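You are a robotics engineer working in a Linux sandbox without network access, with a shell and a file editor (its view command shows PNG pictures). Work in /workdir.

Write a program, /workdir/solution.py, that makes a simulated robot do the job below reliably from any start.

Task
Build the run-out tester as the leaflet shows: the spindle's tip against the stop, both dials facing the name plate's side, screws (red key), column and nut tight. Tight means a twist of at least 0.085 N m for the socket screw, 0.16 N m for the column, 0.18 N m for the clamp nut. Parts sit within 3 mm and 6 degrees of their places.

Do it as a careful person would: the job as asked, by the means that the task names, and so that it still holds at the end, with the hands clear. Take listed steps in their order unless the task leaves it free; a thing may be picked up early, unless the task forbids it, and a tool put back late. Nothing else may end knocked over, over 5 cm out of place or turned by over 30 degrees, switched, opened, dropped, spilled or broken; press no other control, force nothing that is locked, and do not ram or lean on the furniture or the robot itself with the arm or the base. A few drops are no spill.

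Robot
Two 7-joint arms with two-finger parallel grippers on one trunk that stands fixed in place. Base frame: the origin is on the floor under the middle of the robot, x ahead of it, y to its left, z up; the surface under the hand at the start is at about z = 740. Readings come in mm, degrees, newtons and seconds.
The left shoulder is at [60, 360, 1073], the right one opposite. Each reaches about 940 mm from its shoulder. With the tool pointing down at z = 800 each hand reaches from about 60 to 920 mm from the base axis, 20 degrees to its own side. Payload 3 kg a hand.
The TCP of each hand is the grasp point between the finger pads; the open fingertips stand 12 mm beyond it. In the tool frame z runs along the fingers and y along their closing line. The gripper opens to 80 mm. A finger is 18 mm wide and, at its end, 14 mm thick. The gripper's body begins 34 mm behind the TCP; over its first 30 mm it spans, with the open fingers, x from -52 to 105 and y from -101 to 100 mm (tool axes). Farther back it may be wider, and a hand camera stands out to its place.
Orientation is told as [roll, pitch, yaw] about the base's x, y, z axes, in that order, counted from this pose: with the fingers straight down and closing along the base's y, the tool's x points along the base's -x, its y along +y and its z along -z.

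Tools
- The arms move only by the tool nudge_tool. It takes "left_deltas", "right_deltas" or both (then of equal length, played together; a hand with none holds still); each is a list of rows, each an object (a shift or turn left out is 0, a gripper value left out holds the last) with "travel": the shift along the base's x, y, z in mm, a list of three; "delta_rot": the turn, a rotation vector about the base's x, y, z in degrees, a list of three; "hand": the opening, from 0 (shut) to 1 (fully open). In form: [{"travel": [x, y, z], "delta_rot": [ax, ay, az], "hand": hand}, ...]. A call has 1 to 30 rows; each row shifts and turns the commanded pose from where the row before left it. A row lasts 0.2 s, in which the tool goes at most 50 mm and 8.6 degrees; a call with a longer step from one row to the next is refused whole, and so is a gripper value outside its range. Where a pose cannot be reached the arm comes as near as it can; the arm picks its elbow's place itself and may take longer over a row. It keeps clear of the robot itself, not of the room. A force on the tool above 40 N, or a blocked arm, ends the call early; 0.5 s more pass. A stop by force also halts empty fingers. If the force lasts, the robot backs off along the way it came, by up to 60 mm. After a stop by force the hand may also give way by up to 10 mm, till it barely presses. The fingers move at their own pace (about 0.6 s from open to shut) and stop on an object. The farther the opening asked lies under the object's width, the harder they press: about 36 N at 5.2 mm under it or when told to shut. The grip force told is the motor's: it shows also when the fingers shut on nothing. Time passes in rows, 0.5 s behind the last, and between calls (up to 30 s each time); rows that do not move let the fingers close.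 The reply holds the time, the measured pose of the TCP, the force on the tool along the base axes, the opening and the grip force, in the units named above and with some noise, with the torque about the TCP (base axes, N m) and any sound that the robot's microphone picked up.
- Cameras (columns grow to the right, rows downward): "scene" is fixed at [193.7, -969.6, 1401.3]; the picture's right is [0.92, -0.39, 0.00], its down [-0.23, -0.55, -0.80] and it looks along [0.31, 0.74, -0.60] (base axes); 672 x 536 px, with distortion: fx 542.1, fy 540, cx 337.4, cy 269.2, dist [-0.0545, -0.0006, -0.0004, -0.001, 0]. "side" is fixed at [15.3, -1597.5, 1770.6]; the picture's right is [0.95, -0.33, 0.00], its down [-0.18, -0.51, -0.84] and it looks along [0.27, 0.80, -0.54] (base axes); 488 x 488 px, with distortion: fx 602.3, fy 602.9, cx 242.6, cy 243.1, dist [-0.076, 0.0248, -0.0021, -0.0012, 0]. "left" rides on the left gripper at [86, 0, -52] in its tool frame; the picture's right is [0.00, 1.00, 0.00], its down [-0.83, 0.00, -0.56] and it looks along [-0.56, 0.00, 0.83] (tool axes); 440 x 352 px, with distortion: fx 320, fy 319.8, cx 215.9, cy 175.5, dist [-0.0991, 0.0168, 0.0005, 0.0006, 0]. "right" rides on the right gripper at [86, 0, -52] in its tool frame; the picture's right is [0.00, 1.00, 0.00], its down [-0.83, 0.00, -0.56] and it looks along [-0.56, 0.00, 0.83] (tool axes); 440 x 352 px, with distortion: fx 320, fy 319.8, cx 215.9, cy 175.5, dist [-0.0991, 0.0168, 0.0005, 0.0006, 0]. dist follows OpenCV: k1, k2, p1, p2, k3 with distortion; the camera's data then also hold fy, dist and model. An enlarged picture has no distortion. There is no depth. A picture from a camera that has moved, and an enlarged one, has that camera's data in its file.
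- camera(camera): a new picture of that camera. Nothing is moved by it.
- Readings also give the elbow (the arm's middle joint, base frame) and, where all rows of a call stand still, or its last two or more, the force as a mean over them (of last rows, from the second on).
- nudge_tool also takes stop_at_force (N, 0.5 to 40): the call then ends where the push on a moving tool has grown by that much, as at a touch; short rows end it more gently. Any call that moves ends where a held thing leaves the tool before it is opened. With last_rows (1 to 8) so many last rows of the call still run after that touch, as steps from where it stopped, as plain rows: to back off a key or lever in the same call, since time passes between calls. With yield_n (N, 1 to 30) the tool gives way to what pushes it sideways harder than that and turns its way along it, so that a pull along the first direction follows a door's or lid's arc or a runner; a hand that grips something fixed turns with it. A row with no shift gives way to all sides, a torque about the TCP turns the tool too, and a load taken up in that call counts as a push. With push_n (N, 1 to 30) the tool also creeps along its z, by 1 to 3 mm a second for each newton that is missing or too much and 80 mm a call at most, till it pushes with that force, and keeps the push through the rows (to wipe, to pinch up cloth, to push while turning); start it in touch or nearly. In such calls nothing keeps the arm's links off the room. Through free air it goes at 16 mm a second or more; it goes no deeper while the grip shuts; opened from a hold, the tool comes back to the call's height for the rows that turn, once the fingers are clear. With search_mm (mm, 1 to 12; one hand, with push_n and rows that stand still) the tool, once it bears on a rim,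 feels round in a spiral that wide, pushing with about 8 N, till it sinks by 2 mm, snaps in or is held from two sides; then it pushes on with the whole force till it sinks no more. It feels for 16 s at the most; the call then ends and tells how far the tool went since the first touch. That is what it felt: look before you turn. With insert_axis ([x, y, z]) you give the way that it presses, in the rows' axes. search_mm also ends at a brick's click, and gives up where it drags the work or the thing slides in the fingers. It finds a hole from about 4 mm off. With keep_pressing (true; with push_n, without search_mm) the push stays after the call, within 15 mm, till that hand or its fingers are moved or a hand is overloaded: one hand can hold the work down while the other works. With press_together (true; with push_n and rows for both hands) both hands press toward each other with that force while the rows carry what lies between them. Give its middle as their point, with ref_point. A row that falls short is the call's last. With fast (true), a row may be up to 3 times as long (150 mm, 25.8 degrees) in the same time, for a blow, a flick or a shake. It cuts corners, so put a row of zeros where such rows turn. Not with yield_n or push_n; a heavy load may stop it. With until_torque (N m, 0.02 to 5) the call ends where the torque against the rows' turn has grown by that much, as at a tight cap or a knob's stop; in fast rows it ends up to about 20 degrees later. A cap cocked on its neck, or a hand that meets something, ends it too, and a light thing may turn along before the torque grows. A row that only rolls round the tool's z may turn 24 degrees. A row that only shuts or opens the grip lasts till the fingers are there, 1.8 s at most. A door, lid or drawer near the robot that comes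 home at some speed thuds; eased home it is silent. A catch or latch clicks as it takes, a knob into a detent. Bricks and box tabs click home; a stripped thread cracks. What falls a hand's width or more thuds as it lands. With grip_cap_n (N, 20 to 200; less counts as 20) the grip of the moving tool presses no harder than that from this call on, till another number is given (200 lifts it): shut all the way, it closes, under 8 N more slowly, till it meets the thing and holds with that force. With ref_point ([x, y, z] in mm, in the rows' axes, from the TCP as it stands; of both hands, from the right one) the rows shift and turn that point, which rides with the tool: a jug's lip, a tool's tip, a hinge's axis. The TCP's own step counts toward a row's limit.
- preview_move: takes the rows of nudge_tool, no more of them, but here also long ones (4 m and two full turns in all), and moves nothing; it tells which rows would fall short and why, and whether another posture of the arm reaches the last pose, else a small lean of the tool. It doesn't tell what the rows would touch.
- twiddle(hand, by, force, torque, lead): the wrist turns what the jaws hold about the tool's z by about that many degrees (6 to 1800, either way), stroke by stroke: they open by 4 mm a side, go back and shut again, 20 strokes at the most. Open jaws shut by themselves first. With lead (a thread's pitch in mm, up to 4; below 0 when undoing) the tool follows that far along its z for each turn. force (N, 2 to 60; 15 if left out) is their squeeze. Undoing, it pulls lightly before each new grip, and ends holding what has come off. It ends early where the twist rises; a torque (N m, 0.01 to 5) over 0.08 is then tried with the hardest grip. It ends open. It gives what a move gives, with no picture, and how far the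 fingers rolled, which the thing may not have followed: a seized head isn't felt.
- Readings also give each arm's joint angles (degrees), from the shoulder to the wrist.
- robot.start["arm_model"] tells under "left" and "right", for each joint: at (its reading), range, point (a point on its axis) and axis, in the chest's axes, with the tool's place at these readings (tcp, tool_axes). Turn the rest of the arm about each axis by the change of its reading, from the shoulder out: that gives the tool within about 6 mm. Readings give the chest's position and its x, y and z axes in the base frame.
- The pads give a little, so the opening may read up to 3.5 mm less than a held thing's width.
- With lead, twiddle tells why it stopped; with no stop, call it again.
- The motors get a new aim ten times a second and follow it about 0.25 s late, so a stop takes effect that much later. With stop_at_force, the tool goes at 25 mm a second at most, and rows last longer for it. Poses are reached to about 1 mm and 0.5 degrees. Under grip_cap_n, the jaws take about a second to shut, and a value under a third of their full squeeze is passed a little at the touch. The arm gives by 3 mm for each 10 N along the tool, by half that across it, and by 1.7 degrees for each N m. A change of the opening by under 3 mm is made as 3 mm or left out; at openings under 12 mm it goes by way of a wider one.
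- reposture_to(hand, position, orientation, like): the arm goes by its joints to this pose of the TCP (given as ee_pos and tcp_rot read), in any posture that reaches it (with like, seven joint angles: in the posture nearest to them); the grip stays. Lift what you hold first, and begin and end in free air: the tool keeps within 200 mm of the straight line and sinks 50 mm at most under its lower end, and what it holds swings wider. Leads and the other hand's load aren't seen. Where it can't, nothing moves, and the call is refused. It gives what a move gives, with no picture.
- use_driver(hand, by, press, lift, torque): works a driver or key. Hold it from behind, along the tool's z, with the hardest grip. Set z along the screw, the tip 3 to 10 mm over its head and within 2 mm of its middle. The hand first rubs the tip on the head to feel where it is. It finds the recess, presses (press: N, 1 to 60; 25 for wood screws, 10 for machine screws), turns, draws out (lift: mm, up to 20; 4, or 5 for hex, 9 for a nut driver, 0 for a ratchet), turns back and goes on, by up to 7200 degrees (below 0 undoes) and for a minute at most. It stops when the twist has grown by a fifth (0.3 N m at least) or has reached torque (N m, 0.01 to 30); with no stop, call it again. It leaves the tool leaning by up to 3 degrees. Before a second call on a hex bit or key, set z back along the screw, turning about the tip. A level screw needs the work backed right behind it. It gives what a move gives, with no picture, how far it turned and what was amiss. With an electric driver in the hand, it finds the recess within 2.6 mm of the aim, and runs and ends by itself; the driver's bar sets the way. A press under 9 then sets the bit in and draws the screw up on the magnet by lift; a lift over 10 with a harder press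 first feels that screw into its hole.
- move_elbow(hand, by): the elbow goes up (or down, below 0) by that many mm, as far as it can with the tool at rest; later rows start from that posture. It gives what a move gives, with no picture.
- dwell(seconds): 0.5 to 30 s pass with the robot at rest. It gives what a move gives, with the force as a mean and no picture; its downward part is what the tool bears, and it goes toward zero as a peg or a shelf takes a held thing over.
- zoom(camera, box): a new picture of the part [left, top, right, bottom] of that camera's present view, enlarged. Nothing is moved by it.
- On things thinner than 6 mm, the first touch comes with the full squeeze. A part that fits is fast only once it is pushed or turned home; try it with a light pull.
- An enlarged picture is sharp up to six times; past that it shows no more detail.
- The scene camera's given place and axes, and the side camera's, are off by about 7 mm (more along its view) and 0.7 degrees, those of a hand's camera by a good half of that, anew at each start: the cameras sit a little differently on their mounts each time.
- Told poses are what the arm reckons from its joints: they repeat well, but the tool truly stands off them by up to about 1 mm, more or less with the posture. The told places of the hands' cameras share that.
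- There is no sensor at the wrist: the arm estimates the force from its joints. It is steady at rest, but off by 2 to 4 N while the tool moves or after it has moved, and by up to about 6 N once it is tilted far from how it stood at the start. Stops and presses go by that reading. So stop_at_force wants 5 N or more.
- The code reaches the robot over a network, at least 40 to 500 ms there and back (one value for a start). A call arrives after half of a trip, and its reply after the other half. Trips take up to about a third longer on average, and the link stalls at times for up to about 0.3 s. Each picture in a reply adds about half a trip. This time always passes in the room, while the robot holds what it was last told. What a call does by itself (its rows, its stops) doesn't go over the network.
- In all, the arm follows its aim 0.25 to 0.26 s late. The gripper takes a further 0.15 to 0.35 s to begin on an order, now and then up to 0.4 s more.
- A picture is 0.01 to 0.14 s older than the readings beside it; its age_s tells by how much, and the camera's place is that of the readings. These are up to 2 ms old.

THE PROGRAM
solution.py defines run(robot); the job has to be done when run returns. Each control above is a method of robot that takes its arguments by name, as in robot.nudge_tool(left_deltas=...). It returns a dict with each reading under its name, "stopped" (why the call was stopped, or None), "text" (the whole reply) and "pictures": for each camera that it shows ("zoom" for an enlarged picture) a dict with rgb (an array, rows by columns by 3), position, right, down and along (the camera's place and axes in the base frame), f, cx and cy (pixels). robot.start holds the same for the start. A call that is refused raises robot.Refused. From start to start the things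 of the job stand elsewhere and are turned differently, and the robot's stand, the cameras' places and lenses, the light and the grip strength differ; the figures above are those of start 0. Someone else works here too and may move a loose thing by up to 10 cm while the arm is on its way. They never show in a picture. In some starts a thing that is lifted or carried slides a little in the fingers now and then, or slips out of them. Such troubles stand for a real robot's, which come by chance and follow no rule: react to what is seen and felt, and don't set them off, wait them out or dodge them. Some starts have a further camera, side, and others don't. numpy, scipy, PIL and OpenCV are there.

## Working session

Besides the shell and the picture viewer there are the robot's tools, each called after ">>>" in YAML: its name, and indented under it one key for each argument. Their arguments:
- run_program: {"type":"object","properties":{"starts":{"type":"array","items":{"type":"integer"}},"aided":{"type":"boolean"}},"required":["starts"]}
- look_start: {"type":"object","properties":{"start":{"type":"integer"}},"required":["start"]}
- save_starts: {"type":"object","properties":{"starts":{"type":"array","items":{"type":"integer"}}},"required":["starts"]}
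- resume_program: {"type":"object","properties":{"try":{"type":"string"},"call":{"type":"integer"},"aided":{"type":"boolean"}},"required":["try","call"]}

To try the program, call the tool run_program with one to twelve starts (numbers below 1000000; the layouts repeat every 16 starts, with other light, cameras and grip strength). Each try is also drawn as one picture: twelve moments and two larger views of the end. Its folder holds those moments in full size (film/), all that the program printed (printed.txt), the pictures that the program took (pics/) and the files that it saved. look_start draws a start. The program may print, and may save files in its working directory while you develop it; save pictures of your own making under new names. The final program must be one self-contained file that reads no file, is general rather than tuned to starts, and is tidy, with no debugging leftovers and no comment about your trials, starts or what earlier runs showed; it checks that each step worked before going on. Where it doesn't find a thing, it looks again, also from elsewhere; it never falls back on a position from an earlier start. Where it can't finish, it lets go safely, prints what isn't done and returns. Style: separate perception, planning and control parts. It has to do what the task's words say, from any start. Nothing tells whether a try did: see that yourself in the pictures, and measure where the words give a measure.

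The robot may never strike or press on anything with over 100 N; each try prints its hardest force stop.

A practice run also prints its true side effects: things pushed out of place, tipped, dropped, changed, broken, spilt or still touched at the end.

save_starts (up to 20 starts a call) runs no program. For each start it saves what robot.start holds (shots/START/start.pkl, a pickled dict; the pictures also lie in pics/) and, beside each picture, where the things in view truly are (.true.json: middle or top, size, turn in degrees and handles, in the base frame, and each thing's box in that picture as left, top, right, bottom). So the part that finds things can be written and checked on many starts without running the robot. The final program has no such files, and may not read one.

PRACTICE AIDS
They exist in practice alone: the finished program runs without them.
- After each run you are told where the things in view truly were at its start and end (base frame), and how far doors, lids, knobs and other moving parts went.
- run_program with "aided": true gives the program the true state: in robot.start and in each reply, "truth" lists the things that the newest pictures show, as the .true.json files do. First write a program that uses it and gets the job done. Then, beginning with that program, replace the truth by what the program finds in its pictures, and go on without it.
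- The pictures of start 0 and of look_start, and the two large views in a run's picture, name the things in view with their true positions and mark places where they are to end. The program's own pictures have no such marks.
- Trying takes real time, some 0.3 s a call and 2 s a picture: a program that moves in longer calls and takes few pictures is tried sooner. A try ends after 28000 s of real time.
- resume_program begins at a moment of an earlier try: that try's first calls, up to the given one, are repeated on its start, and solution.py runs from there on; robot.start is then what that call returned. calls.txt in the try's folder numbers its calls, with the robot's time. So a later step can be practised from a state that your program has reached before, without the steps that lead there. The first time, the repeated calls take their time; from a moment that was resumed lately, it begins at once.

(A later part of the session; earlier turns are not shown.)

```bash
cd /workdir && cat src/75_motion.py src/20_models.py
```

```text
# ======================================================================================
# Control: moves through the room
# ======================================================================================

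BERTH = 14.0        # the room that a travelling hand keeps round itself
CRUISE_Z = 812.0    # it stays above this height, and so above any lying part that has not been seen
LEVELS = (0, 830, 865, 900, 935, 970, 1020, 1070)      # the heights at which it may swing across


def swing_stops(poses):
    """The numbers of the poses that a swing is sent to: the robot takes it in one go only if it is fairly straight."""
    points = np.array(poses)[:, :3, 3]
    stray = np.linalg.norm(points - np.linspace(points[0], points[-1], len(points)), axis=1).max()
    sink = points[[0, -1], 2].min() - points[:, 2].min()
    return [len(poses) - 1] if stray < 170 and sink < 35 else [len(poses) // 2, len(poses) - 1]


class Mover:
    """Takes the hands from pose to pose without touching anything."""

    def __init__(self, rig, world):
        self.rig, self.world = rig, world

    def room(self, arm, *but):
        """The room that everything but its own load leaves an arm."""
        other = self.rig.other(arm)
        things = [thing for thing in self.world.things(arm.load, *but) if thing.kind.colour != SOFT]
        return Room(things + self.world.unseen() + [other.hand], other.chain.links(other.joints))

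    @staticmethod
    def clearance(room, arm, T):
        free = room.around(hand_shape(arm.width), T, BERTH)
        return min(free, room.around(arm.load.shape, T @ arm.hold, BERTH)) if arm.load else free

    def outsets(self, arm, room):
        """Poses and postures to set out from: the arm's own, and then those a clear step to the side."""
        yield arm.aim, arm.joints
        free = min(self.clearance(room, arm, arm.aim) - 1, 3.0)
        for length, yaw in itertools.product((45, 90), range(0, 360, 45)):
            path = glide(arm.aim, shifted(arm.aim, length * (turn(Z, yaw) @ X + 0.3 * Z)), 8)
            q = arm.chain.trace(arm.joints, path[::-3][::-1])
            if q is not None and all(self.clearance(room, arm, T) >= free for T in path):
                yield path[-1], q

    def routes(self, arm, room, outset, joints, goal, like):
        """Clear routes, the lowest first: the poses that lead up, and the postures and poses of the swing from there."""
        chain = arm.chain
        link_room = min(room.around_links(chain.links(joints)) - 1, 0)
        ends = [(T, min(self.clearance(room, arm, T) - 1, 3.0)) for T in (outset, goal)]
        corners = np.vstack([hand_shape(arm.width).corners] + ([apply(arm.hold, arm.load.shape.corners)] if arm.load else []))

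        def clear(T):
            away = [np.linalg.norm(T[:2, 3] - end[:2, 3]) + gap(T, end)[1] for end, _ in ends]
            needed = min([BERTH] + [free + 0.25 * distance for distance, (_, free) in zip(away, ends)])
            return (min(away) < 40 or apply(T, corners)[:, 2].min() > CRUISE_Z) and self.clearance(room, arm, T) >= needed

        def way_up(T, q, free, level):
            """The pose and the posture at a level over an end. A load is lifted away from the bench's edge."""
            ways = [Z + 0.7 * X] if arm.load and T is outset and self.world.near_edge(T[:3, 3]) else []
            outward = unit((T[:3, 3] - chain.shoulder) * (1, 1, 0))
            for way in ways + [Z, Z + 0.6 * outward] + [Z - 1.5 * T[:3, 2]] * int(T[2, 2] < 0.2):
                path = glide(T, shifted(T, way * max(level - T[2, 3], 0) / way[2]), 16)
                top = chain.trace(q, [T] + path[::-3][::-1])
                if top is not None and all(self.clearance(room, arm, P) >= free for P in path):
                    return path[-1], top
            return None

        for level in LEVELS:
            if level and level < min(outset[2, 3], goal[2, 3]) + 10:
                continue
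            tops = [way_up(T, q, free, level) for (T, free), q in zip(ends, (joints, like))]
            if all(tops):
                (start, first), (end, last) = tops
                postures = np.linspace(first, last, 2 + int(np.max(np.abs(last - first) / (1.5, 1.5, 2, 2, 5, 5, 7))))
                poses = chain.forward(postures)[0]
                if all(map(clear, poses)) and all(room.around_links(chain.links(q)) > link_room for q in postures[::-4]):
                    yield (outset, start), postures, [*poses[:-1], end]

    def travel(self, arm, goal, like=None, then=None):
        """Goes to a pose, in a posture much like the one given; makes sure that the pose then is in reach from there."""
        room = self.room(arm)
        if room.around_links(arm.chain.links(arm.joints)) < 0:
            self.straighten(arm)
        like = room.posture(arm.chain, goal) if like is None else like
        if like is None:
            raise Failure("a pose is out of reach")
        outsets = itertools.islice(self.outsets(arm, room), 9)
        route = next((route for outset in outsets for route in self.routes(arm, room, *outset, goal, like)), None)
        if route is None:
            raise Failure("no clear way was found")
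        way_up, postures, poses = route
        for T in way_up:
            self.go_straight(arm, T)
        for first, stop in itertools.pairwise([0] + swing_stops(poses)):
            try:
                self.rig.swing(arm, poses[stop], postures[stop])
            except Refusal:
                self.follow(arm, poses[first + 1:stop + 1])
        self.go_straight(arm, goal)
        if then is not None and not self.rig.allows(arm, glide(arm.aim, then)):
            raise Failure("the last stretch is out of reach")

    def follow(self, arm, poses):
        """Goes through some poses in straight stretches."""
        path = [T for A, B in itertools.pairwise([arm.aim, *poses]) for T in glide(A, B, 40.0)]
        if self.rig.play(arm, path)["stopped"] or gap(arm.T, poses[-1])[0] > 6:
            raise Failure(f"the {arm.side} arm did not arrive")

    def go_straight(self, arm, goal):
        if max(gap(arm.aim, goal)) > 0.5:
            self.follow(arm, [goal])

    def slide(self, arm, goal, step=15.0, force=None):
        """Goes straight to a pose, step mm a row, or till it meets that force; tells whether it got there."""
        options = {"stop_at_force": force} if force else {}
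        return not self.rig.play(arm, glide(arm.aim, goal, step=step), **options)["stopped"]

    def settle(self, arm, goal):
        """Comes down to a pose, and on the way makes up for what the arm stands off its aim."""
        for rise in (3, 0):
            lag = arm.aim @ inverse(arm.T)
            self.slide(arm, shifted(lag @ goal, rise * Z), 6.0)

    def straighten(self, arm):
        """Brings an elbow back up that has drifted to the side, as it does in long turns of the tool."""
        if abs(arm.joints[2]) > 30:
            self.rig.work("move_elbow", arm, by=150)

    def rise(self, arm):
        """Lifts the hand straight up till it and its load are clear of everything."""
        room = self.room(arm)
        heights = [z for z in range(20, 160, 10) if self.clearance(room, arm, shifted(arm.aim, z * Z)) > 10]
        return self.slide(arm, shifted(arm.aim, (heights[0] if heights else 60) * Z), 12.0)

    def get_clear(self, arm):
        """Lifts a hand out from among the things, if it is there."""
        if self.clearance(self.room(arm), arm, arm.T) < 4:
            arm.aim = arm.T
            self.rise(arm)

    def park(self, arm):
        """Takes an arm up and out of the other's way; where the other hems it in, that goes first."""
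        try:
            self.retire(arm)
        except Failure:
            self.retire(self.rig.other(arm))
            self.retire(arm)

    def retire(self, arm):
        """A hand that holds something waits low over the bench if it can, so that nothing falls far."""
        for x, yaw in itertools.product((560, 460), (0, 60, -60)) if arm.load else ():
            with contextlib.suppress(Failure):
                low = pose((x, 560 * arm.sign, 940), turn(Z, yaw) @ aligning(arm.T[:3, 2], -Z) @ arm.T[:3, :3])
                return self.travel(arm, low) if gap(arm.T, low)[0] > 110 else None
        posture = np.array([-20, -45, 0, 130, 0, 95, np.clip(arm.joints[6], -135, 45)])
        if np.abs(arm.joints - posture)[:6].max() > 15:
            self.travel(arm, arm.chain.forward(posture[None])[0][0], posture)
# ======================================================================================
# Models: the kit, its surroundings and the hand. A part's z axis points up once it is built in
# ======================================================================================

DARK, LIGHT, GREEN, GOLD, BLUE, RED, WOOD, BENCH, GREY = COLOURS = range(9)
SOFT = -1       # stands for the colour of cloth, which may be brushed

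TABLE_Z, BOARD_Z, BASE_Z = 740.0, 750.0, 762.0
POCKET_XS, POCKET_DEPTH, VEE_Y, SCREW_Y = (-50.0, 38.0), 5.0, -22.0, -51.0
SPINDLE_Z = 27.66
COLUMN_XY, ROD_XY, STOP_XY = (-6.0, 48.0), (-6.0, 14.0), (-72.5, VEE_Y)
KEY_BLOCK_HEIGHT, KEY_HANDLE, SCREW_LENGTH = 50.0, 104.5, 22.0
ARM_FLANK = (-36.0, -70.0, 3.0)     # the spot on the gauge arm that leads when the nut drags it round


def base_shape():
    shape = Shape(3, GREY).box((-100, 100), (-75, 75), (-14, 0)).box((-104, 104), (-79, 79), (-22, -14))
    shape.spacing = 1.5
    for x in POCKET_XS:
        shape.loop(rectangle((x - 7.3, x + 7.3), (-60.3, -6.7), 0))
    for xy, radius in ((COLUMN_XY, 4.9), (ROD_XY, 4.1), (STOP_XY, 4.1)):
        shape.hole((*xy, 0), radius)
    return shape


def vee_board_shape():
    shape = Shape(4, WOOD).box((-135, 135), (-155, 155), (-10, 0))
    shape.box((-110, 110), (11, 39), (0, 20.5)).box((60, 110), (-104, -76), (0, KEY_BLOCK_HEIGHT))
    for x, ys in itertools.product((-50, 34), ((94, 104.5), (115.5, 126))):
        shape.box((x - 4, x + 4), ys, (0, 25))
    shape.spacing = 2
    return shape.hole((-85, 25, 20.5), 3.3).hole((-35, 25, 20.5), 3.3).hole((85, -90, KEY_BLOCK_HEIGHT), 3.3)


def gauge_board_shape():
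    shape = Shape(4, WOOD).box((-135, 135), (-155, 155), (-10, 0))
    shape.box((-110, 110), (96.5, 124.5), (0, 46)).box((50, 110), (2, 38), (0, 16.5))
    for x in (-86.5, -20):
        shape.box((x - 4, x + 4), (-135, -50.5), (0, 10))
    shape.spacing = 2
    for x, y, radius, height in ((0, 20, 8, 12), (-70, 20, 3.5, 5), (80.5, -90.5, 3.5, 5)):
        shape.turned((radius, 0, height, 0, 0), centre=(x, y, 0))
    for centre, radius in (((-70, 110.5, 46), 4.5), ((0, 110.5, 46), 4.5), ((80, 20, 16.5), 5.4)):
        shape.hole(centre, radius)
    return shape


def leaflet_shape():
    sheet = rectangle((-210, 210), (0, 297), 0) @ turn(X, 63).T
    return Shape(8, GREY).loop(sheet).solid(np.vstack([sheet, rectangle((-210, 210), (0, 135), 0)]))


def vee_shape():
    profile = [(15, 0), (15, 34), (7, 34), (0, 27), (-7, 34), (-15, 34), (-15, 9.4), (-38, 9.4), (-38, 0)]
    shape = Shape(1.2, GREEN).prism([(-7, y, z) for y, z in profile], X * 14, [(0, 1, 2, 3), (0, 3, 4, 5, 6), (0, 6, 7, 8)])
    return shape.circle(np.array([0, -29, 9.4]), 3.3).circle(np.array([0, -29, 0]), 3.3)


def arm_shape():
    outline = [(-16, 16), (16, 16), (16, -60), (36, -60), (36, -80), (-36, -80), (-36, -60), (-16, -60)]
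    shape = Shape(2, BLUE).prism([(x, y, 0) for x, y in outline], Z * 12, [(0, 1, 2, 7), (3, 4, 5, 6)])
    for (x, y, radius), z in itertools.product(((0, 0, 9.3), (0, -34, 4.3), (-23, -70, 4.2), (23, -70, 4.2)), (0, 12)):
        shape.circle(np.array([x, y, z]), radius)
    return shape


def dial_shape():
    shape = Shape(1.5, LIGHT).turned((20, -9, 6.6, 0.7, 0), (18.8, 8.5, 9.2, 0, 0), axis=-Y)
    shape.turned((7, -26, -19, 0.4, 0), (4, -48, -26, 0.8, 0), (1.6, -68, -48, 1, 0))
    return shape.paint(DARK).turned((21, 6.6, 9, 0, 0.4), axis=-Y).turned((3.25, 19.5, 28, 0, 0.5))


def key_shape():
    tip = np.array([2.89 * turn(Z, angle) @ Y for angle in range(0, 360, 60)])
    shape = Shape(2, RED).rounded_box((-33, 33), (-7.5, 7.5), (97, 112), 4)
    shape.paint(DARK).solid(np.vstack([tip, tip + 97 * Z])).sides(0 * Z, 97 * Z, 2.85)
    shape.spacing = 0.4
    return shape.loop(tip)


def ring_shape(colour, bore, *sections):
    shape = Shape(1.2, colour).turned(*sections)
    return shape.circle(Z * sections[0][1], bore).circle(Z * sections[-1][2], bore)


@dataclass(eq=False)
class Kind:
    """A sort of thing. round: alike all round its z axis; flip: an axis about which half a turn changes nothing."""
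    name: str
    shape: Shape
    colour: int
    count: int = 1
    round: bool = False
    flip: np.ndarray = None

    def likenesses(self, T):
        """The poses that look just like T, the most upright first; turns of a round thing are left out."""
        if self.flip is None:
            return [T]
        flipped = T @ pose(self.shape.centre) @ spin(self.flip, 180) @ pose(-self.shape.centre)
        return [T, flipped] if T[2, 2] >= flipped[2, 2] - 1e-9 else [flipped, T]


@dataclass(eq=False)
class Thing:
    """Something in the room. T is its pose, or None while its place is not known."""
    kind: Kind
    T: np.ndarray = None
    score: float = 0.0

    @property
    def shape(self):
        return self.kind.shape

    @property
    def centre(self):
        return apply(self.T, self.shape.centre)

    def distance_to(self, other):
        points = np.vstack([self.shape.skin[::3], self.shape.cores])
        return float(other.shape.distance(apply(inverse(other.T) @ self.T, points)).min())


BASE = Kind("base", base_shape(), GREY)
VEE_BOARD = Kind("vee board", vee_board_shape(), WOOD)
GAUGE_BOARD = Kind("gauge board", gauge_board_shape(), WOOD)
LEAFLET = Kind("leaflet", leaflet_shape(), GREY)
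VEE = Kind("vee block", vee_shape(), GREEN, count=2)
SCREW = Kind("socket screw", Shape(0.7, DARK).turned((2.85, 0, 16, 0.8, 0), (4.95, 16, 22, 0.3, 0.5)),
             DARK, count=2, round=True)
KEY = Kind("key", key_shape(), RED)
ROD = Kind("guide rod", Shape(1.5, LIGHT).turned((4, 0, 100, 1, 1)), LIGHT, round=True, flip=X)
STOP = Kind("end stop", Shape(1.2, GOLD).turned((4, 0, 14, 1, 0), (6, 14, 52, 0, 0.8)), GOLD, round=True)
SPINDLE = Kind("spindle", Shape(1.5, LIGHT).turned((4, 0, 114, 1, 0), (5.9, 114, 140, 0.5, 1)), LIGHT, round=True)
COLUMN = Kind("column", Shape(1.5, LIGHT).turned((4.8, -12.5, 0, 1, 0), (14.3, 0, 12, 0.7, 0.7), (9, 12, 73, 0, 1),
                                                 (3.8, 73, 94, 0, 1)), LIGHT, round=True)
SLEEVE = Kind("sleeve", ring_shape(DARK, 9.4, (14, 0, 50, 0.6, 0.6)), DARK, round=True, flip=X)
ARM = Kind("gauge arm", arm_shape(), BLUE, flip=Y)
WASHER = Kind("washer", ring_shape(GOLD, 4.4, (14, 0, 8, 0.6, 0.6)), GOLD, round=True, flip=X)
NUT = Kind("clamp nut", ring_shape(DARK, 4.1, (10, 0, 5, 0.5, 0), (16.2, 5, 20, 0.7, 0.7)), DARK, round=True)
DIAL = Kind("dial", dial_shape(), LIGHT, count=2)
PARTS = (ARM, KEY, VEE, STOP, WASHER, DIAL, COLUMN, SPINDLE, ROD, SLEEVE, NUT, SCREW)
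HOME = {kind: VEE_BOARD if kind in (VEE, SCREW, KEY, ROD, STOP, SPINDLE) else GAUGE_BOARD for kind in PARTS}

# Where the boards hold a part when it is stowed.
HOLDERS = {
    KEY: [(VEE_BOARD, pose((85, -90, 0)))],
    ROD: [(VEE_BOARD, pose((85, 25, 0)))],
    STOP: [(VEE_BOARD, pose((25, 25, 6)))],
    SPINDLE: [(VEE_BOARD, pose((-70, 110, 20), frame(X, Y)))],
    SCREW: [(VEE_BOARD, pose((x, 25, 4.5))) for x in (-85, -35)],
    ARM: [(GAUGE_BOARD, pose((-20, -92.5, 10), turn(Z, -90)))],
    COLUMN: [(GAUGE_BOARD, pose((80, 20, 16.5)))],
    DIAL: [(GAUGE_BOARD, pose((x, 110.5, 72), turn(Z, yaw))) for x in (-70, 0) for yaw in (0, 180)],
}
PLAY_IN_HOLDER = ((1.5, 1.5, 0.5), (0.5, 0.5, 4))       # along and about the base's axes

FULL_OPENING = 80.0
CAMERA_IN_TOOL = pose((86, 0, -52), frame((-0.5623, 0, 0.8269), Y))

# Edges on the side of a fingertip that faces the camera, as (mm from the pad's face, z) at both ends.
FINGER_MARKS = (((9.2, -5), (9.2, 7)), ((14.3, -5), (14.3, 7)), ((1, 8.95), (8, 8.95)), ((10, 9.15), (13, 9.15)),
                ((1, -6.2), (6.5, -6.2)))


def hand_shape(opening):
    """The gripper, its camera and the last link, in the tool's frame. Its edges are marks on the fingertips."""
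    return hand_kind(round(opening)).shape


@lru_cache(maxsize=None)
def hand_kind(opening):
    shape = Shape(3, DARK)
    for sign in (-1, 1):
        def slab(half_x, inner, outer, z):
            return rectangle((-half_x, half_x), (sign * (opening / 2 + inner), sign * (opening / 2 + outer)), z)
        shape.solid(np.vstack([slab(6.5, 0, 13, 12), slab(9, 0, 14.5, 9.5), slab(9, 0, 14.5, -6)]))
        shape.solid(np.vstack([slab(9, 6, 14.5, -6), slab(10.5, 16, 26, -23)]))
        shape.solid(np.vstack([slab(10.5, 11, 26, -23), slab(10.5, 11, 26, -34)]))
    shape.box((-21, 21), (-102, 102), (-100, -34)).box((-52, -21), (-15, 15), (-100, -40))
    shape.solid(np.array([(x, y, z) for y in (-14, 14) for x, z in ((90, -46), (112, -68), (96, -83), (73, -62))]))
    shape.solid(np.array([(x, y, z) for y in (-7, 7) for x, z in ((21, -89), (21, -104), (80, -66), (85, -78))]))
    shape.turned((46, -215, -100, 0, 0)).box((-15, 15), (-104, -60), (-122, -100))
    shape.solid(np.vstack([rectangle((0, 100), (-32, 32), z) for z in (-148, -110)]) @ turn(Z, 135).T)
    shape.spacing = 0.8
    for sign, ends in itertools.product((-1, 1), FINGER_MARKS):
        shape.line(*((9, sign * (opening / 2 + y), z) for y, z in ends))
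    return Kind("hand", shape, DARK)
```

```bash
cd /workdir && cat src/55_world.py && cat dev/debug.py dev/lg.py dev/b.sh dev/edit.py
```

```text
# ======================================================================================
# Planning: what is on the bench, and the room that it leaves
# ======================================================================================

class Setback(Exception):
    """A step has to be begun again."""


class Slip(Setback):
    """A hand has lost its part."""


class Failure(Setback):
    """Something did not work; there may be another way."""


class Refusal(Failure):
    """The robot would not make a move."""


class World:
    """The things on the bench, as far as they are known."""

    def __init__(self):
        self.base = Thing(BASE)
        self.boards, self.scenery = [], []
        self.parts = [Thing(kind) for kind in PARTS for _ in range(kind.count)]
        self.built = []

    @property
    def fixtures(self):
        return [self.base] + self.boards + self.scenery

    def known(self, *but):
        return [part for part in self.parts if part.T is not None and part not in but]

    def things(self, *but):
        return [thing for thing in self.fixtures + self.parts if thing.T is not None and thing not in but]

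    def loose(self, kind=None):
        return [part for part in self.parts if part not in self.built and kind in (None, part.kind)]

    def holders(self, kind):
        return [board.T @ T for board in self.boards for holder, T in HOLDERS.get(kind, ()) if board.kind is holder]

    def in_holder(self, part):
        return any((np.array(unlike(part.kind, part.T, T)) < (4.5, 4)).all() for T in self.holders(part.kind))

    def unseen(self):
        """Stand-ins, in their holders, for the parts whose place is not known."""
        return [Thing(part.kind, T) for part in self.parts if part.T is None for T in self.holders(part.kind)]

    def move(self, fixture, T):
        """Gives a fixture a new pose; what is built on the base, or lies on a board, goes with it."""
        riders = self.built if fixture is self.base else \
            [part for part in self.known(*self.built) if over(fixture, part.centre) and part.centre[2] < BOARD_Z + 58]
        for part in riders:
            part.T = T @ inverse(fixture.T) @ part.T
        fixture.T = T

    @property
    def front(self):
        """The x at which the boards begin, a little way in from the bench's edge."""
        return min(apply(board.T, board.shape.corners)[:, 0].min() for board in self.boards)

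    def near_edge(self, point):
        return point[0] < self.front + 70

    def on_bench(self, points):
        """Which points lie near the boards or the base, and not before the bench's edge."""
        near = [thing.shape.distance(apply(inverse(thing.T), points)) < 170 for thing in self.boards + [self.base]]
        return np.any(near, axis=0) & (points[:, 0] > self.front - 60)

    def in_reach(self, points):
        """Which points lie where a part may have rolled to, and a hand can get."""
        return (points[:, 0] > self.front - 60) & (np.hypot(points[:, 0] - 60, np.abs(points[:, 1]) - 360) < 820)

    def set_down(self, part):
        """Corrects the lean and the height of a part that all but rests on a board or the bench."""
        level = laid(part.kind, part.T)
        if gap(level, part.T)[1] < max(3.5, 120 / part.shape.radius):
            part.T = level
        height = self.height(apply(part.T, part.shape.corners))
        if -3 < height < 1.2:
            part.T = shifted(part.T, -height * Z)

    def height(self, points):
        return height_over(self.fixtures, points)


class Room:
    """The free room among some things, and beside the links of an arm."""

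    def __init__(self, things, links=np.zeros((0, 3))):
        self.links = links
        self.items = [(thing.shape, inverse(thing.T), apply(thing.T, thing.shape.skin)) for thing in things]
        self.lows = np.array([skin.min(0) for *_, skin in self.items]).reshape(-1, 3)
        self.highs = np.array([skin.max(0) for *_, skin in self.items]).reshape(-1, 3)

    def near(self, low, high):
        return [self.items[i] for i in np.flatnonzero(((self.lows < high) & (self.highs > low)).all(axis=1))]

    def around(self, shape, T, most=15.0):
        """How far a shape at a pose is from everything, up to most; below 0 it collides."""
        corners, back = apply(T, shape.corners), inverse(T)
        low, high = corners.min(0) - most, corners.max(0) + most
        least = min(most, corners[:, 2].min() - TABLE_Z)
        if len(self.links):
            least = min(least, shape.distance(apply(back, self.links)).min() - LINK_RADIUS)
        for other, other_back, skin in self.near(low, high):
            if least < -2:
                break
            skin = skin[((skin > low) & (skin < high)).all(axis=1)]
            least = min(least, other.distance(apply(other_back, corners)).min(),
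                        shape.distance(apply(back, skin)).min() if len(skin) else most)
        return least

    def around_links(self, links, most=15.0):
        """The same for the links of an arm, which also have to keep off the trunk."""
        reach = LINK_RADIUS + most
        gaps = [reach, links[:, 2].min() - TABLE_Z, np.hypot(*links.T[:2]).min() - TRUNK_RADIUS]
        for other, back, skin in self.near(links.min(0) - reach, links.max(0) + reach):
            close = links[other.distance(apply(back, links)) < reach]
            if len(close):
                gaps.append(np.linalg.norm(skin[::4, None] - close, axis=2).min() if other.radius < 200 else
                            other.distance(apply(back, close)).min())
        if len(self.links):
            gaps.append(np.linalg.norm(links[:, None] - self.links, axis=2).min() - LINK_RADIUS)
        return min(gaps) - LINK_RADIUS

    def hides(self, point, eye):
        low, high = np.minimum(point, eye), np.maximum(point, eye)
        return any(shape.hides(apply(back, [point]), apply(back, eye), 1.0)[0] for shape, back, _ in self.near(low, high))

    def posture(self, chain, T):
        """The easiest posture that reaches a pose with its links clear, or None."""
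        return next((q for q in chain.postures(T) if self.around_links(chain.links(q)) > 12), None)


def lying_on(part, others):
    """Those of the others that lifting the part would lift or tip."""
    def hit(other):
        room = Room([other])
        now = room.around(part.shape, shifted(part.T, 3 * Z))
        return min(room.around(part.shape, shifted(part.T, rise * Z)) for rise in (7, 12, 20, 35)) < min(now, -1.0) \
            or now < -2.5

    return [other for other in others if other.centre[2] > part.centre[2] - 8 and hit(other)]


def resting_places(world, part, level, lift, count=20):
    """Poses of a part, turned as level, so far over spots on a board or between the two that have free room round them."""
    body = (part.shape.skin - part.shape.centre) @ level.T
    plan_view = thinned(body * (1, 1, 0), 5)
    things = world.things(part) + world.unseen()
    skins = np.vstack([apply(thing.T, thing.shape.skin) for thing in things])
    right, left = sorted(board.centre[1] for board in world.boards)
    on_boards = [apply(board.T, (x, y, 0)) for board in world.boards for x in range(-105, 106, 15) for y in range(-120, 121, 15)]
    between = [(x, y, TABLE_Z) for x in range(400, 680, 15) for y in np.arange(right, left, 15)]
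    rated = []
    for spots in (np.array(on_boards), np.array(between)):
        empty = [thing.shape.distance(apply(inverse(thing.T), spots + 5 * Z)) > 3 for thing in things]
        spots = spots[np.all(empty, axis=0) & (spots[:, 0] > max(400, world.front + 70))]
        if len(spots):
            clutter = cKDTree(skins[skins[:, 2] > spots[0, 2] - 3, :2])
            away = np.linalg.norm(spots - part.centre, axis=1)
            for yaw in (0, 45, -45, 90, -90):
                outline = plan_view @ turn(Z, yaw).T
                free = clutter.query((spots[:, None] + outline)[..., :2], distance_upper_bound=45)[0].min(axis=1).clip(0, 45)
                rated += [(away[i] / 25 - free[i], spots[i], yaw) for i in np.flatnonzero((free > 8) & (away > 40))]
    chosen = []
    for _, spot, yaw in sorted(rated, key=lambda entry: entry[0]):
        if len(chosen) < count and all(np.linalg.norm(spot - other) > 40 or yaw != turned for other, turned in chosen):
            chosen.append((spot, yaw))
    return [pose(spot + (lift - body[:, 2].min()) * Z, turn(Z, yaw) @ level) @ pose(-part.shape.centre) for spot, yaw in chosen]
# ---- development only
import pickle, time, traceback, resource
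_KINDS={k.name:k for k in PARTS+(BASE,VEE_BOARD,GAUGE_BOARD,LEAFLET)}
_LOG=open('log.txt','w'); _N=[0]; _T=[0.0]; _VIEWS=[]
_W0=time.time(); LIMIT=3000
class Abort(BaseException): pass
def log(*a):
    print(f'[{_N[0]} t{_T[0]:.0f} c{time.process_time():.0f}]',*a,file=_LOG,flush=True)
def _fmt(T): return f'{T[:3,3].round(1).tolist()} z{T[:3,2].round(2).tolist()} yaw{heading(T[:3,0]):.0f}'
_call=Rig.call
def _logged_call(self,tool,**k):
    try: r=_call(self,tool,**k)
    except Failure as f:
        _N[0]+=1; log('REFUSED',f,np.round(k.get('like',0)),[a.joints.round() for a in self.arms]); raise
    _N[0]+=1; _T[0]=r.get('t',_T[0])
    if r.get('truth'): _B['truth']=r['truth']
    if _T[0]>LIMIT: raise Abort
    txt=' | '.join(l for l in r['text'].split('\n') if l and not l.startswith(('left_','right_','chest','t:')) and 'joints allow' not in l and not l.startswith('stops so far')).replace('the commanded pose now lies on the row\'s line, as far along as the tool got','').replace('the force on the tool changed by as much as was asked','FORCE').replace('the commanded pose is now the measured one','')
    opts={a:b for a,b in k.items() if not a.endswith('deltas')}
    if tool in('camera','zoom') or 'every row is in reach' in txt: return r
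    side=k.get('hand') or ('left' if 'left_deltas' in k else 'right'); a=self.arms[side=='right']
    if tool=='reposture_to': opts={}
    opts.pop('fast',None)
    if 'until_torque' in k and 'crack' not in txt and 'sound' not in txt: return r
    if r.get('stopped') or set(opts)-{'stop_at_force'} or tool not in('nudge_tool','reposture_to') or txt or np.linalg.norm(a.force)>7:
        log('   ',tool,side[0],len(k.get(side+'_deltas',[])),opts,'F',a.force.round(1).tolist(),'Tz',a.torque[2],'w',a.width,'z',a.T[2,3].round(1),'yaw',round(heading(-a.T[:3,0])),'::',txt[:600])
    return r
Rig.call=_logged_call
def _things(w): return [(t.kind.name if t.kind.colour!=SOFT else t.shape.corners,t.T) for t in w.fixtures+w.parts]
_view=Eyes.view
def _logged_view(self,arm,points=None):
    v=_view(self,arm,points)
    pic=dict(rgb=cv2.imencode('.png',v.rgb)[1],position=v.told[:3,3],right=v.told[:3,0],down=v.told[:3,1],along=v.told[:3,2],f=v.f[0],fy=v.f[1],cx=v.c[0],cy=v.c[1],dist=v.dist)
    with open('views.pkl','ab') as f: pickle.dump(dict(n=_N[0],truth=_B.pop('truth',None),pic=pic,side=arm.side,place=arm.camera.place,mount=arm.camera.mount,bench=arm.camera.bench,hands=[(a.width,a.T) for a in self.rig.arms],things=_things(self.world),nb=len(self.world.boards)),f)
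    return v
Eyes.view=_logged_view
def _wrap(cls,name,after=None,before=None):
    f=getattr(cls,name)
    def g(self,*a,**k):
        if before: before(self,*a,**k)
        try: r=f(self,*a,**k)
        except Setback as e:
            log('  !',name,e); raise
        if after: after(self,r,*a,**k)
        return r
    setattr(cls,name,g)
_wrap(Eyes,'confirm',lambda s,r,part,point=None,follow=True: log('confirm',part.kind.name,r,f'{part.score:.2f}',None if point is None else point.round(),part.T is not None and _fmt(pose(part.centre,part.T[:3,:3]))))
_wrap(Eyes,'find_base',lambda s,r,v: log('base',_fmt(s.world.base.T),[(t.kind.name,round(float(t.score),2),t.T[:2,3].round().tolist(),round(heading(t.T[:3,0]))) for t in s.world.boards+s.world.scenery]))
_wrap(Eyes,'survey',lambda s,r: log('survey',_fmt(s.world.base.T),[(p.kind.name[:6],round(float(p.score),2)) for p in s.world.parts],'MB',resource.getrusage(0).ru_maxrss//1000))
_wrap(Mover,'travel')
_wrap(Evidence,'heed',lambda s,r,ch: log('sweep',[round(float(c.mean()),4) for c in ch]))
def save_state(job,tag):
    rig,world=job.rig,job.world
    log('=====',tag,f'{(time.time()-_W0)/60:.0f}min')
    idx=lambda p: None if p is None else world.parts.index(p)
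    if not _B.get('saved'): pickle.dump({k:v for k,v in rig.robot.start.items()},open('start.pkl','wb')); _B['saved']=1
    if job.eyes.first_views and not _B.get('first'):
        _B['first']=1; pickle.dump(([(dict(rgb=v.rgb,position=v.told[:3,3],right=v.told[:3,0],down=v.told[:3,1],along=v.told[:3,2],f=v.f[0],fy=v.f[1],cx=v.c[0],cy=v.c[1],dist=v.dist),v.camera is rig.arms[1].camera,[h.T for h in v.hands]) for v in job.eyes.first_views],[(t.kind.name,t.T) for t in job.eyes.first_places]),open('first.pkl','wb'))
    pickle.dump(dict(n=_N[0],things=_things(world),built=[idx(p) for p in world.built],scores=[t.score for t in world.fixtures],
        places=[a.camera.place for a in rig.arms],arms=[(a.camera.mount,a.camera.bench,idx(a.load),a.hold,a.aim,a.pinch) for a in rig.arms],
        seats=[(idx(s.part),s.finished) for ss in job.steps for s in ss],flags=(job.surveyed,job.key_out,job.inspected)),open(f'state_{_N[0]}.pkl','wb'))
def _thing(k,T): return Thing(_KINDS[k] if isinstance(k,str) else Kind('rag',Shape(8,SOFT).solid(k),SOFT),T)
def load_world(d):
    th=[_thing(*t) for t in d['things']]; w=World(); n=len(w.parts); nb=d.get('nb',2)
    w.base,w.boards,w.scenery,w.parts=th[0],th[1:1+nb],th[1+nb:-n],th[-n:]; w.built=[w.parts[i] for i in d.get('built',[])]
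    return w
def load_job(robot,path):
    import os
    d=pickle.load(open(path,'rb')); now=robot.start; _N[0]=d['n']
    class Proxy:
        start={**pickle.load(open(os.path.dirname(path)+'/start.pkl','rb')),**{k:v for k,v in now.items() if k not in('pictures','arm_model')}}
        def __getattr__(s,n): return getattr(robot,n)
    job=Job(Proxy()); rig=job.rig; w=job.world; vars(w).update(vars(load_world(d)))
    for t,sc in zip(w.fixtures,d['scores']): t.score=sc
    for a,(m,b,l,h,aim,a.pinch),a.camera.place in zip(rig.arms,d['arms'],d['places']):
        a.camera.mount,a.camera.bench,a.load,a.hold,a.aim=m,b,None if l is None else w.parts[l],h,aim
    for s,(i,s.finished) in zip([s for ss in job.steps for s in ss],d['seats']): s.part=None if i is None else w.parts[i]
    job.surveyed,job.key_out,job.inspected=d['flags']
    if os.path.exists(os.path.dirname(path)+'/first.pkl'):
        vs,ps=pickle.load(open(os.path.dirname(path)+'/first.pkl','rb'))
        job.eyes.first_views=[View(p,rig.arms[r].camera,[Thing(hand_kind(80),T) for T in hs]) for p,r,hs in vs]; job.eyes.first_places=[_thing(*t) for t in ps]
    return job
def _c(c): return f"{c.arm.side[0]} w{c.grasp.width:.0f} o{c.opening:.0f} lean{angle_between(c.T[:3,2],-Z):.0f} c{c.cost:.1f} G{c.grasp.T[:3,3].round().tolist()}"
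def _pl(pl): return 'None' if pl is None else f'{pl.cost:.1f} {_c(pl.take)} | {_c(pl.put)}'+(f' | HO lean{angle_between(pl.give.T[:3,2],-Z):.0f} {pl.give.T[:3,3].round()}' if pl.give else '')
_wrap(Planner,'plan',lambda s,r,part,*a,**k: log('plan',part.kind.name,_pl(r)))
_wrap(Planner,'aside',lambda s,r,part,*a,**k: log('aside',part.kind.name,_pl(r)))
_B={}
_wrap(Eyes,'sight',lambda s,r,arm,part: log('sight',f'{part.score:.2f}',arm.T[:3,:3].T.dot(part.centre-apply(_B['T'],part.shape.centre)).round(1),np.round(unlike(part.kind,part.T,_B['T'])[1],1)),lambda s,arm,part:_B.update(T=part.T))
_wrap(Eyes,'in_hand',lambda s,r,arm,*v: log('in_hand',f'{arm.load.score:.2f}',apply(arm.hold@inverse(_B['h']),0*Z).round(1).tolist(),rotvec(arm.hold[:3,:3]@_B['h'][:3,:3].T).round(1)),lambda s,arm,*v:_B.update(h=arm.hold))
_wrap(Eyes,'refit',lambda s,r,f,v,**k: log('refit',f.kind.name[:5],f'{f.score:.2f}',(f.T-_B['b'])[:3,3].round(1),rotvec(f.T[:3,:3]@_B['b'][:3,:3].T).round(2)),lambda s,f,v,**k:_B.update(b=f.T))
_wrap(Fitter,'lower',lambda s,r,c,*a,**k: log('lowered',(c.arm.T-c.T)[:3,3].round(1),rotvec(c.arm.T[:3,:3]@c.T[:3,:3].T).round(1),'F',c.arm.force.round(1)))
_wrap(Planner,'pass_on',lambda s,r,arm,*a,**k: log('pass_on',_pl(r)))
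np.set_printoptions(suppress=True)
_wrap(Eyes,'offset',lambda s,r,th,v,p: th and log('offset',r.round(2)))
_wrap(Handler,'close_in',lambda s,r,part,c,T: log('gripped w',c.arm.width,'missed',apply(inverse(c.arm.T),T[:3,3]).round(1),'F',c.arm.force.round(1)))

_wrap(Eyes,'shows',lambda s,r,part,v,l: log('shows',part.kind.name,r,f'{part.score:.2f}'))
_wrap(Eyes,'height_over',lambda s,r,arm,seat: log('height',round(r,2),f'{seat.part.score:.2f}'))
_wrap(Eyes,'find_again',lambda s,r,f: log('find_again',f.kind.name,_fmt(f.T)))
_wrap(Tightener,'turn_down',None,lambda s,seat,r: log('strokes',r.arm.side,r.span,r.helper and _fmt(r.helper.T)))
_wrap(Eyes,'slid_by',lambda s,r,p: log('slid_by',round(r,2)))
_wrap(Planner,'spindle_push',lambda s,r,seat: log('pusher',r and (r.arm.side,_fmt(r.T))))
_wrap(Tightener,'stroke',lambda s,r,arm,st,span,th,pace,tw: log('stroke',pace,round(tw,2),round(r[0]),r[1],'Tz',*_B['tz'][-2:],'F',_B['F'],'w',_B['w']))
_play=Rig.play
def _p(s,arm,path,opening=None,**o):
    r=_play(s,arm,path,opening,**o); _B['tz']=_B.get('tz',[])[-3:]+[arm.torque[2]]
    if 'until_torque' in o: _B.update(F=arm.force.round().tolist(),w=arm.width)
    if opening==0: _B['ff']=r.get(arm.side+'_finger_force')
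    return r
Rig.play=_p
_wrap(Eyes,'socket',lambda s,r,arm,near: log('socket',f'{arm.load.score:.3f}',(crossing([r[0],(near,Z)])-near).round(2),r[1],'tip',arm.hold[:3,3].round(1)))
_wrap(Tightener,'enter',lambda s,r,arm,top,flat,off: log('enter',r,off,f'z{top[2]:.1f} q7',arm.joints[6],(arm.load.T[:3,3]-top).round(1),'F',arm.force.round(1)))
_wrap(Tightener,'find_socket',lambda s,r,arm,near: log('found',r.round(1),(r-near).round(1)))
_wrap(Tightener,'feel_tip',lambda s,r,arm,near: log('felt',arm.hold[:3,3].round(1),arm.force.round(1)))
_wrap(Tightener,'key_stroke',lambda s,r,arm,top,th: log('key_stroke',r,arm.joints.round(),'Tz',_B['tz'],'w',arm.width,'z',arm.load.T[2,3].round(1)))
_wrap(Eyes,'alarm',lambda s,r,th,v: log('alarm waived',th.kind.name))
_wrap(Mover,'follow',lambda s,r,arm,poses: len(poses)>1 and log('followed',len(poses)))
for _n in ('survey','put','finish','stow_key','inspect'):
    _wrap(Job,_n,None,lambda s,*a,_n=_n: save_state(s,_n+' '+(a[0].kind.name if a else '')))
RESUME=None
def main(job): job.run()
def run(robot):
    job=load_job(robot,'/workdir/runs/'+RESUME) if RESUME else Job(robot)
    try: main(job)
    except Abort: print('ABORTED')
    except Exception: log(traceback.format_exc()); print('CRASH')
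    log('end MB',resource.getrusage(0).ru_maxrss//1000,'grip',_B.get('ff'),'base',job.world.base.T is not None and _fmt(job.world.base.T))
"""lg.py run [from [to]] [pattern]: a compact log"""
import sys,re,glob
run=sys.argv[1]; nums=[int(a) for a in sys.argv[2:] if a.isdigit()]; pat=[a for a in sys.argv[2:] if not a.isdigit()]
a,b=(nums+[0,10**6][len(nums):])
for l in open(glob.glob(f'/workdir/runs/{run}/log.txt')[0]):
    l=re.sub(r'stops so far: \d+, the hardest at \d+ N( \| )?','',l.rstrip()); m=re.match(r'\[(\d+) t(\d+) c\d+\] *',l)
    if m:
        if not a<=int(m[1])<=b: continue
        l=f'{m[1]} '+l[m.end():]
    if re.search(r"(\{\}|\{'stop_at_force': [\d.]+\}) F .*:: $",l) and max(abs(float(x)) for x in re.search(r'F \[(.*?)\]',l)[1].split(','))<7: continue
    l=re.sub(r"'hand'.*'torque': [\d.]+|, 'insert_axis': \[0, 0, -1\]|nudge_tool |\(left hand\)|\(right hand\)|stop_at_|socket ",'',l); l=re.sub(r' +',' ',l)
    if not pat or re.search(pat[0],l): print(l[:int(pat[1][1:]) if pat[1:] else 170])
#!/bin/bash
# b.sh [run/state_N.pkl] : dev build, optionally resuming
cd /workdir; if [ -n "$1" ]; then echo "RESUME='$1'" > /tmp/res.py; else echo > /tmp/res.py; fi; shift
python dev/build.py dev/debug.py /tmp/res.py "$@"
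def sub(p,*pairs):
    s=open(p).read()
    for a,b in pairs:
        assert s.count(a)==1,(p,s.count(a),a)
        s=s.replace(a,b)
    open(p,'w').write(s)
```

```bash
cd /workdir && cat dev/rv.py && cat src/35_fit.py
```

```text
"""Replay helpers for views.pkl of a run."""
import sys,time; sys.path.insert(0,'/workdir/dev'); from lib import *
S=load(); from sol import *
KINDS={k.name:k for k in PARTS+(BASE,VEE_BOARD,GAUGE_BOARD,LEAFLET)}
def records(run):
    out=[]; f=open(glob.glob(f'/workdir/runs/{run}/views.pkl')[0],'rb')
    while True:
        try: out.append(pickle.load(f))
        except EOFError: return out
def _thing(k,T): return Thing(KINDS[k] if isinstance(k,str) else Kind('rag',Shape(8,SOFT).solid(k),SOFT),T)
def world_of(d):
    th=[_thing(*t) for t in d['things']]; w=World(); n=len(w.parts); nb=d.get('nb',2)
    w.base,w.boards,w.scenery,w.parts=th[0],th[1:1+nb],th[1+nb:-n],th[-n:]; w.built=[w.parts[i] for i in d.get('built',[])]
    return w
def view_of(d,cam=None):
    c=cam or Camera(d.get('place',CAMERA_IN_TOOL[:3,3]))
    if not cam: c.mount,c.bench=d['mount'],d['bench']
    v=View({**d['pic'],'rgb':cv2.imdecode(d['pic']['rgb'],1)},c,[Thing(hand_kind(round(w)),T) for w,T in d['hands'][::1 if d['side']=='left' else -1]]); v.n=d['n']; v.side=d['side']
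    return v
def between(R,a,b): return [d for d in R if a<=d['n']<=b]
def evid(w,views,*but): return Evidence(views,[t for t in w.fixtures if t.kind.colour!=SOFT],w.known(*but))
def part(w,name,i=0): return [p for p in w.parts if p.kind.name.startswith(name)][i]
if __name__=='__main__':
    ims=[]
    for spec in sys.argv[1:]:   # run:a:b[:name[:i]]
        run,a,b,*nm=spec.split(':'); 
        for d in between(records(run),int(a),int(b)):
            w=world_of(d); v=view_of(d); th=[t for t in w.things() if t.kind.colour!=SOFT]
            if nm and nm[0]=='raw': im=v.rgb.copy()
            else: im=draw(v,[part(w,nm[0],int(nm[1]) if nm[1:] else 0)] if nm else th,1,th)
            cv2.putText(im,f"{run[-2:]}:{d['n']}",(3,14),0,0.5,(255,255,0)); ims.append(im)
    grid(ims,min(3,len(ims)) if len(ims)!=4 else 2)
# ======================================================================================
# Perception: the fit of a thing's edges to pictures
# ======================================================================================

class Matches:
    """The picture edges that lie within reach (mm) of a thing's edge points in one view."""

    def __init__(self, view, thing, reach, others=(), stride=1):
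        self.view, self.thing, T = view, thing, thing.T
        local, tangents = thing.shape.outline(apply(inverse(T), view.eye), stride)
        points = apply(T, local)
        seen = view.sees(points, others, thing)
        self.local, points, tangents = local[seen], points[seen], tangents[seen] @ T[:3, :3].T
        self.count, self.share = len(points), seen.mean() if len(seen) else 0.0
        if self.count < 4:
            return
        self.scale = view.scale(points.mean(0))
        self.reach = max(2.0, reach * self.scale)
        self.pixels = view.project(points)
        self.normals = unit(view.project(points + 0.1 * tangents) - self.pixels)[:, ::-1] * (1, -1)
        step = max(1.0, self.reach / 8, self.scale / 4)
        steps = int(np.ceil(self.reach / step)) + 1
        strength, across = view.contrast(self.pixels, self.normals, steps, step)
        before, middle, after = strength[:, :-2], strength[:, 1:-1], strength[:, 2:]
        fine = 0.5 * (before - after) / np.minimum(before - 2 * middle + after, -1e-6)
        self.offsets = (np.arange(1 - steps, steps) + np.clip(fine, -0.5, 0.5)) * step
        self.quality = ((middle >= before) & (middle > after)) * edge_quality(middle, across[:, 1:-1])

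    def residuals(self, T):
        """For each point: the way to the likeliest edge in pixels, and the weight of that edge."""
        moved = np.sum((self.view.project(apply(T, self.local)) - self.pixels) * self.normals, axis=1)
        ways = self.offsets - moved[:, None]
        weights = self.quality / (1 + (ways / (0.6 * self.reach)) ** 2) ** 2
        best = weights.argmax(axis=1)[:, None]
        return np.take_along_axis(ways, best, 1)[:, 0], np.take_along_axis(weights, best, 1)[:, 0]

    def jacobian(self, T, about):
        """How the points move along their normals with a small shift and turn about a point."""
        points = apply(T, self.local)
        q = (points - self.view.eye) @ self.view.T[:3, :3]
        n = self.normals * self.view.f / q[:, 2:]
        g = np.column_stack([n, -np.sum(n * q[:, :2], axis=1) / q[:, 2]]) @ self.view.T[:3, :3].T
        return np.hstack([g, np.cross(points - about, g)])

    @property
    def trust(self):
        """The weight of one pixel of residual: neighbouring points err together, and so do the models."""
        return 0.25 / (0.4 ** 2 + (0.15 * self.scale) ** 2 + (0.12 * self.reach) ** 2)


@dataclass
class Prior:
    """A belief that a pose is near T: the doubts (mm, degrees) along and about the axes R, at the point held."""
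    T: np.ndarray
    shift: tuple = (50, 50, 50)
    turn: tuple = (90, 90, 90)
    R: np.ndarray = field(default_factory=lambda: np.eye(3))
    held: np.ndarray = None

    def pull(self, T, pivot):
        """The stiffness, and the pull back to the belief, for a pose that turns about its own point pivot."""
        held = pivot if self.held is None else apply(inverse(self.T), self.held)
        H, lever = np.zeros((6, 6)), np.eye(6)
        H[:3, :3] = self.R / np.square(self.shift) @ self.R.T
        H[3:, 3:] = self.R / np.radians(self.turn) ** 2 @ self.R.T
        lever[:3, 3:] = np.cross(T[:3, :3] @ (held - pivot), np.eye(3))
        back = np.concatenate([apply(self.T, held) - apply(T, held), np.radians(rotvec(self.T[:3, :3] @ T[:3, :3].T))])
        return lever.T @ H @ lever, lever.T @ H @ back


def lying_flat(T):
    return Prior(T, (50, 50, 0.4), (0.05, 0.05, 90))


def levelled(fixture):
    """The pose of the base or a board, without the lean and the lift that fitting has given it."""
    return pose((*fixture.T[:2, 3], BASE_Z if fixture.kind is BASE else BOARD_Z), turn(Z, heading(fixture.T[:3, 0])))


def fit(things, views, reaches, others=(), priors=None, cameras=(), stride=1):
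    """Moves things, and the mounts of the cameras named, until their edges match the views."""
    priors = priors or [Prior(thing.T) for thing in things]
    size = 6 * (len(things) + len(cameras))
    block = lambda i: slice(6 * i, 6 * i + 6)
    for reach in reaches:
        matches = [(i, Matches(view, thing, reach, others, stride)) for i, thing in enumerate(things) for view in views]
        matches += [(None, Matches(view, view.hands[0], min(0.6 * reach + 0.1, 1.5)))
                    for view in views if view.camera in cameras]
        for _ in range(3):
            H, g = np.zeros((size, size)), np.zeros(size)
            for i, m in matches:
                if m.count >= 4:
                    T, J = m.thing.T, np.zeros((m.count, size))
                    if i is not None:
                        J[:, block(i)] = m.jacobian(T, m.thing.centre)
                    if m.view.camera in cameras:
                        J[:, block(len(things) + cameras.index(m.view.camera))] = \
                            -m.jacobian(T, m.view.eye) @ np.kron(np.eye(2), m.view.T[:3, :3])
                    ways, weights = m.residuals(T)
                    weights = weights * m.trust * (1.0 if i is None else stride)
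                    H += J.T @ (J * weights[:, None])
                    g += J.T @ (weights * ways)
            pulls = [prior.pull(thing.T, thing.shape.centre) for thing, prior in zip(things, priors)]
            pulls += [Prior(np.eye(4), (5, 5, 5), (0.5, 0.5, 0.5)).pull(camera.mount, 0 * Z) for camera in cameras]
            for i, (stiffness, pull) in enumerate(pulls):
                H[block(i), block(i)] += stiffness + np.diag([0.05] * 3 + [10.0] * 3)
                g[block(i)] += pull
            steps = np.linalg.solve(H, g).reshape(-1, 6)
            for thing, step in zip(things, steps):
                thing.T = twisted(thing.T, step, thing.centre)
            for camera, step in zip(cameras, steps[len(things):]):
                camera.mount = camera.mount @ twisted(np.eye(4), step, 0 * Z)
            for view in views if cameras else ():
                view.place()


def edge_score(thing, views, others=(), stride=1):
    """From 0 to 1: how well the edges that should show do show; and how many views' worth of them that is."""
    matches = [m for m in (Matches(view, thing, 1.2, others, stride) for view in views) if m.count >= 4]
    shares = [m.share for m in matches]
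    return sum(m.share * m.residuals(thing.T)[1].mean() for m in matches) / max(sum(shares), 1e-9), sum(shares)
```

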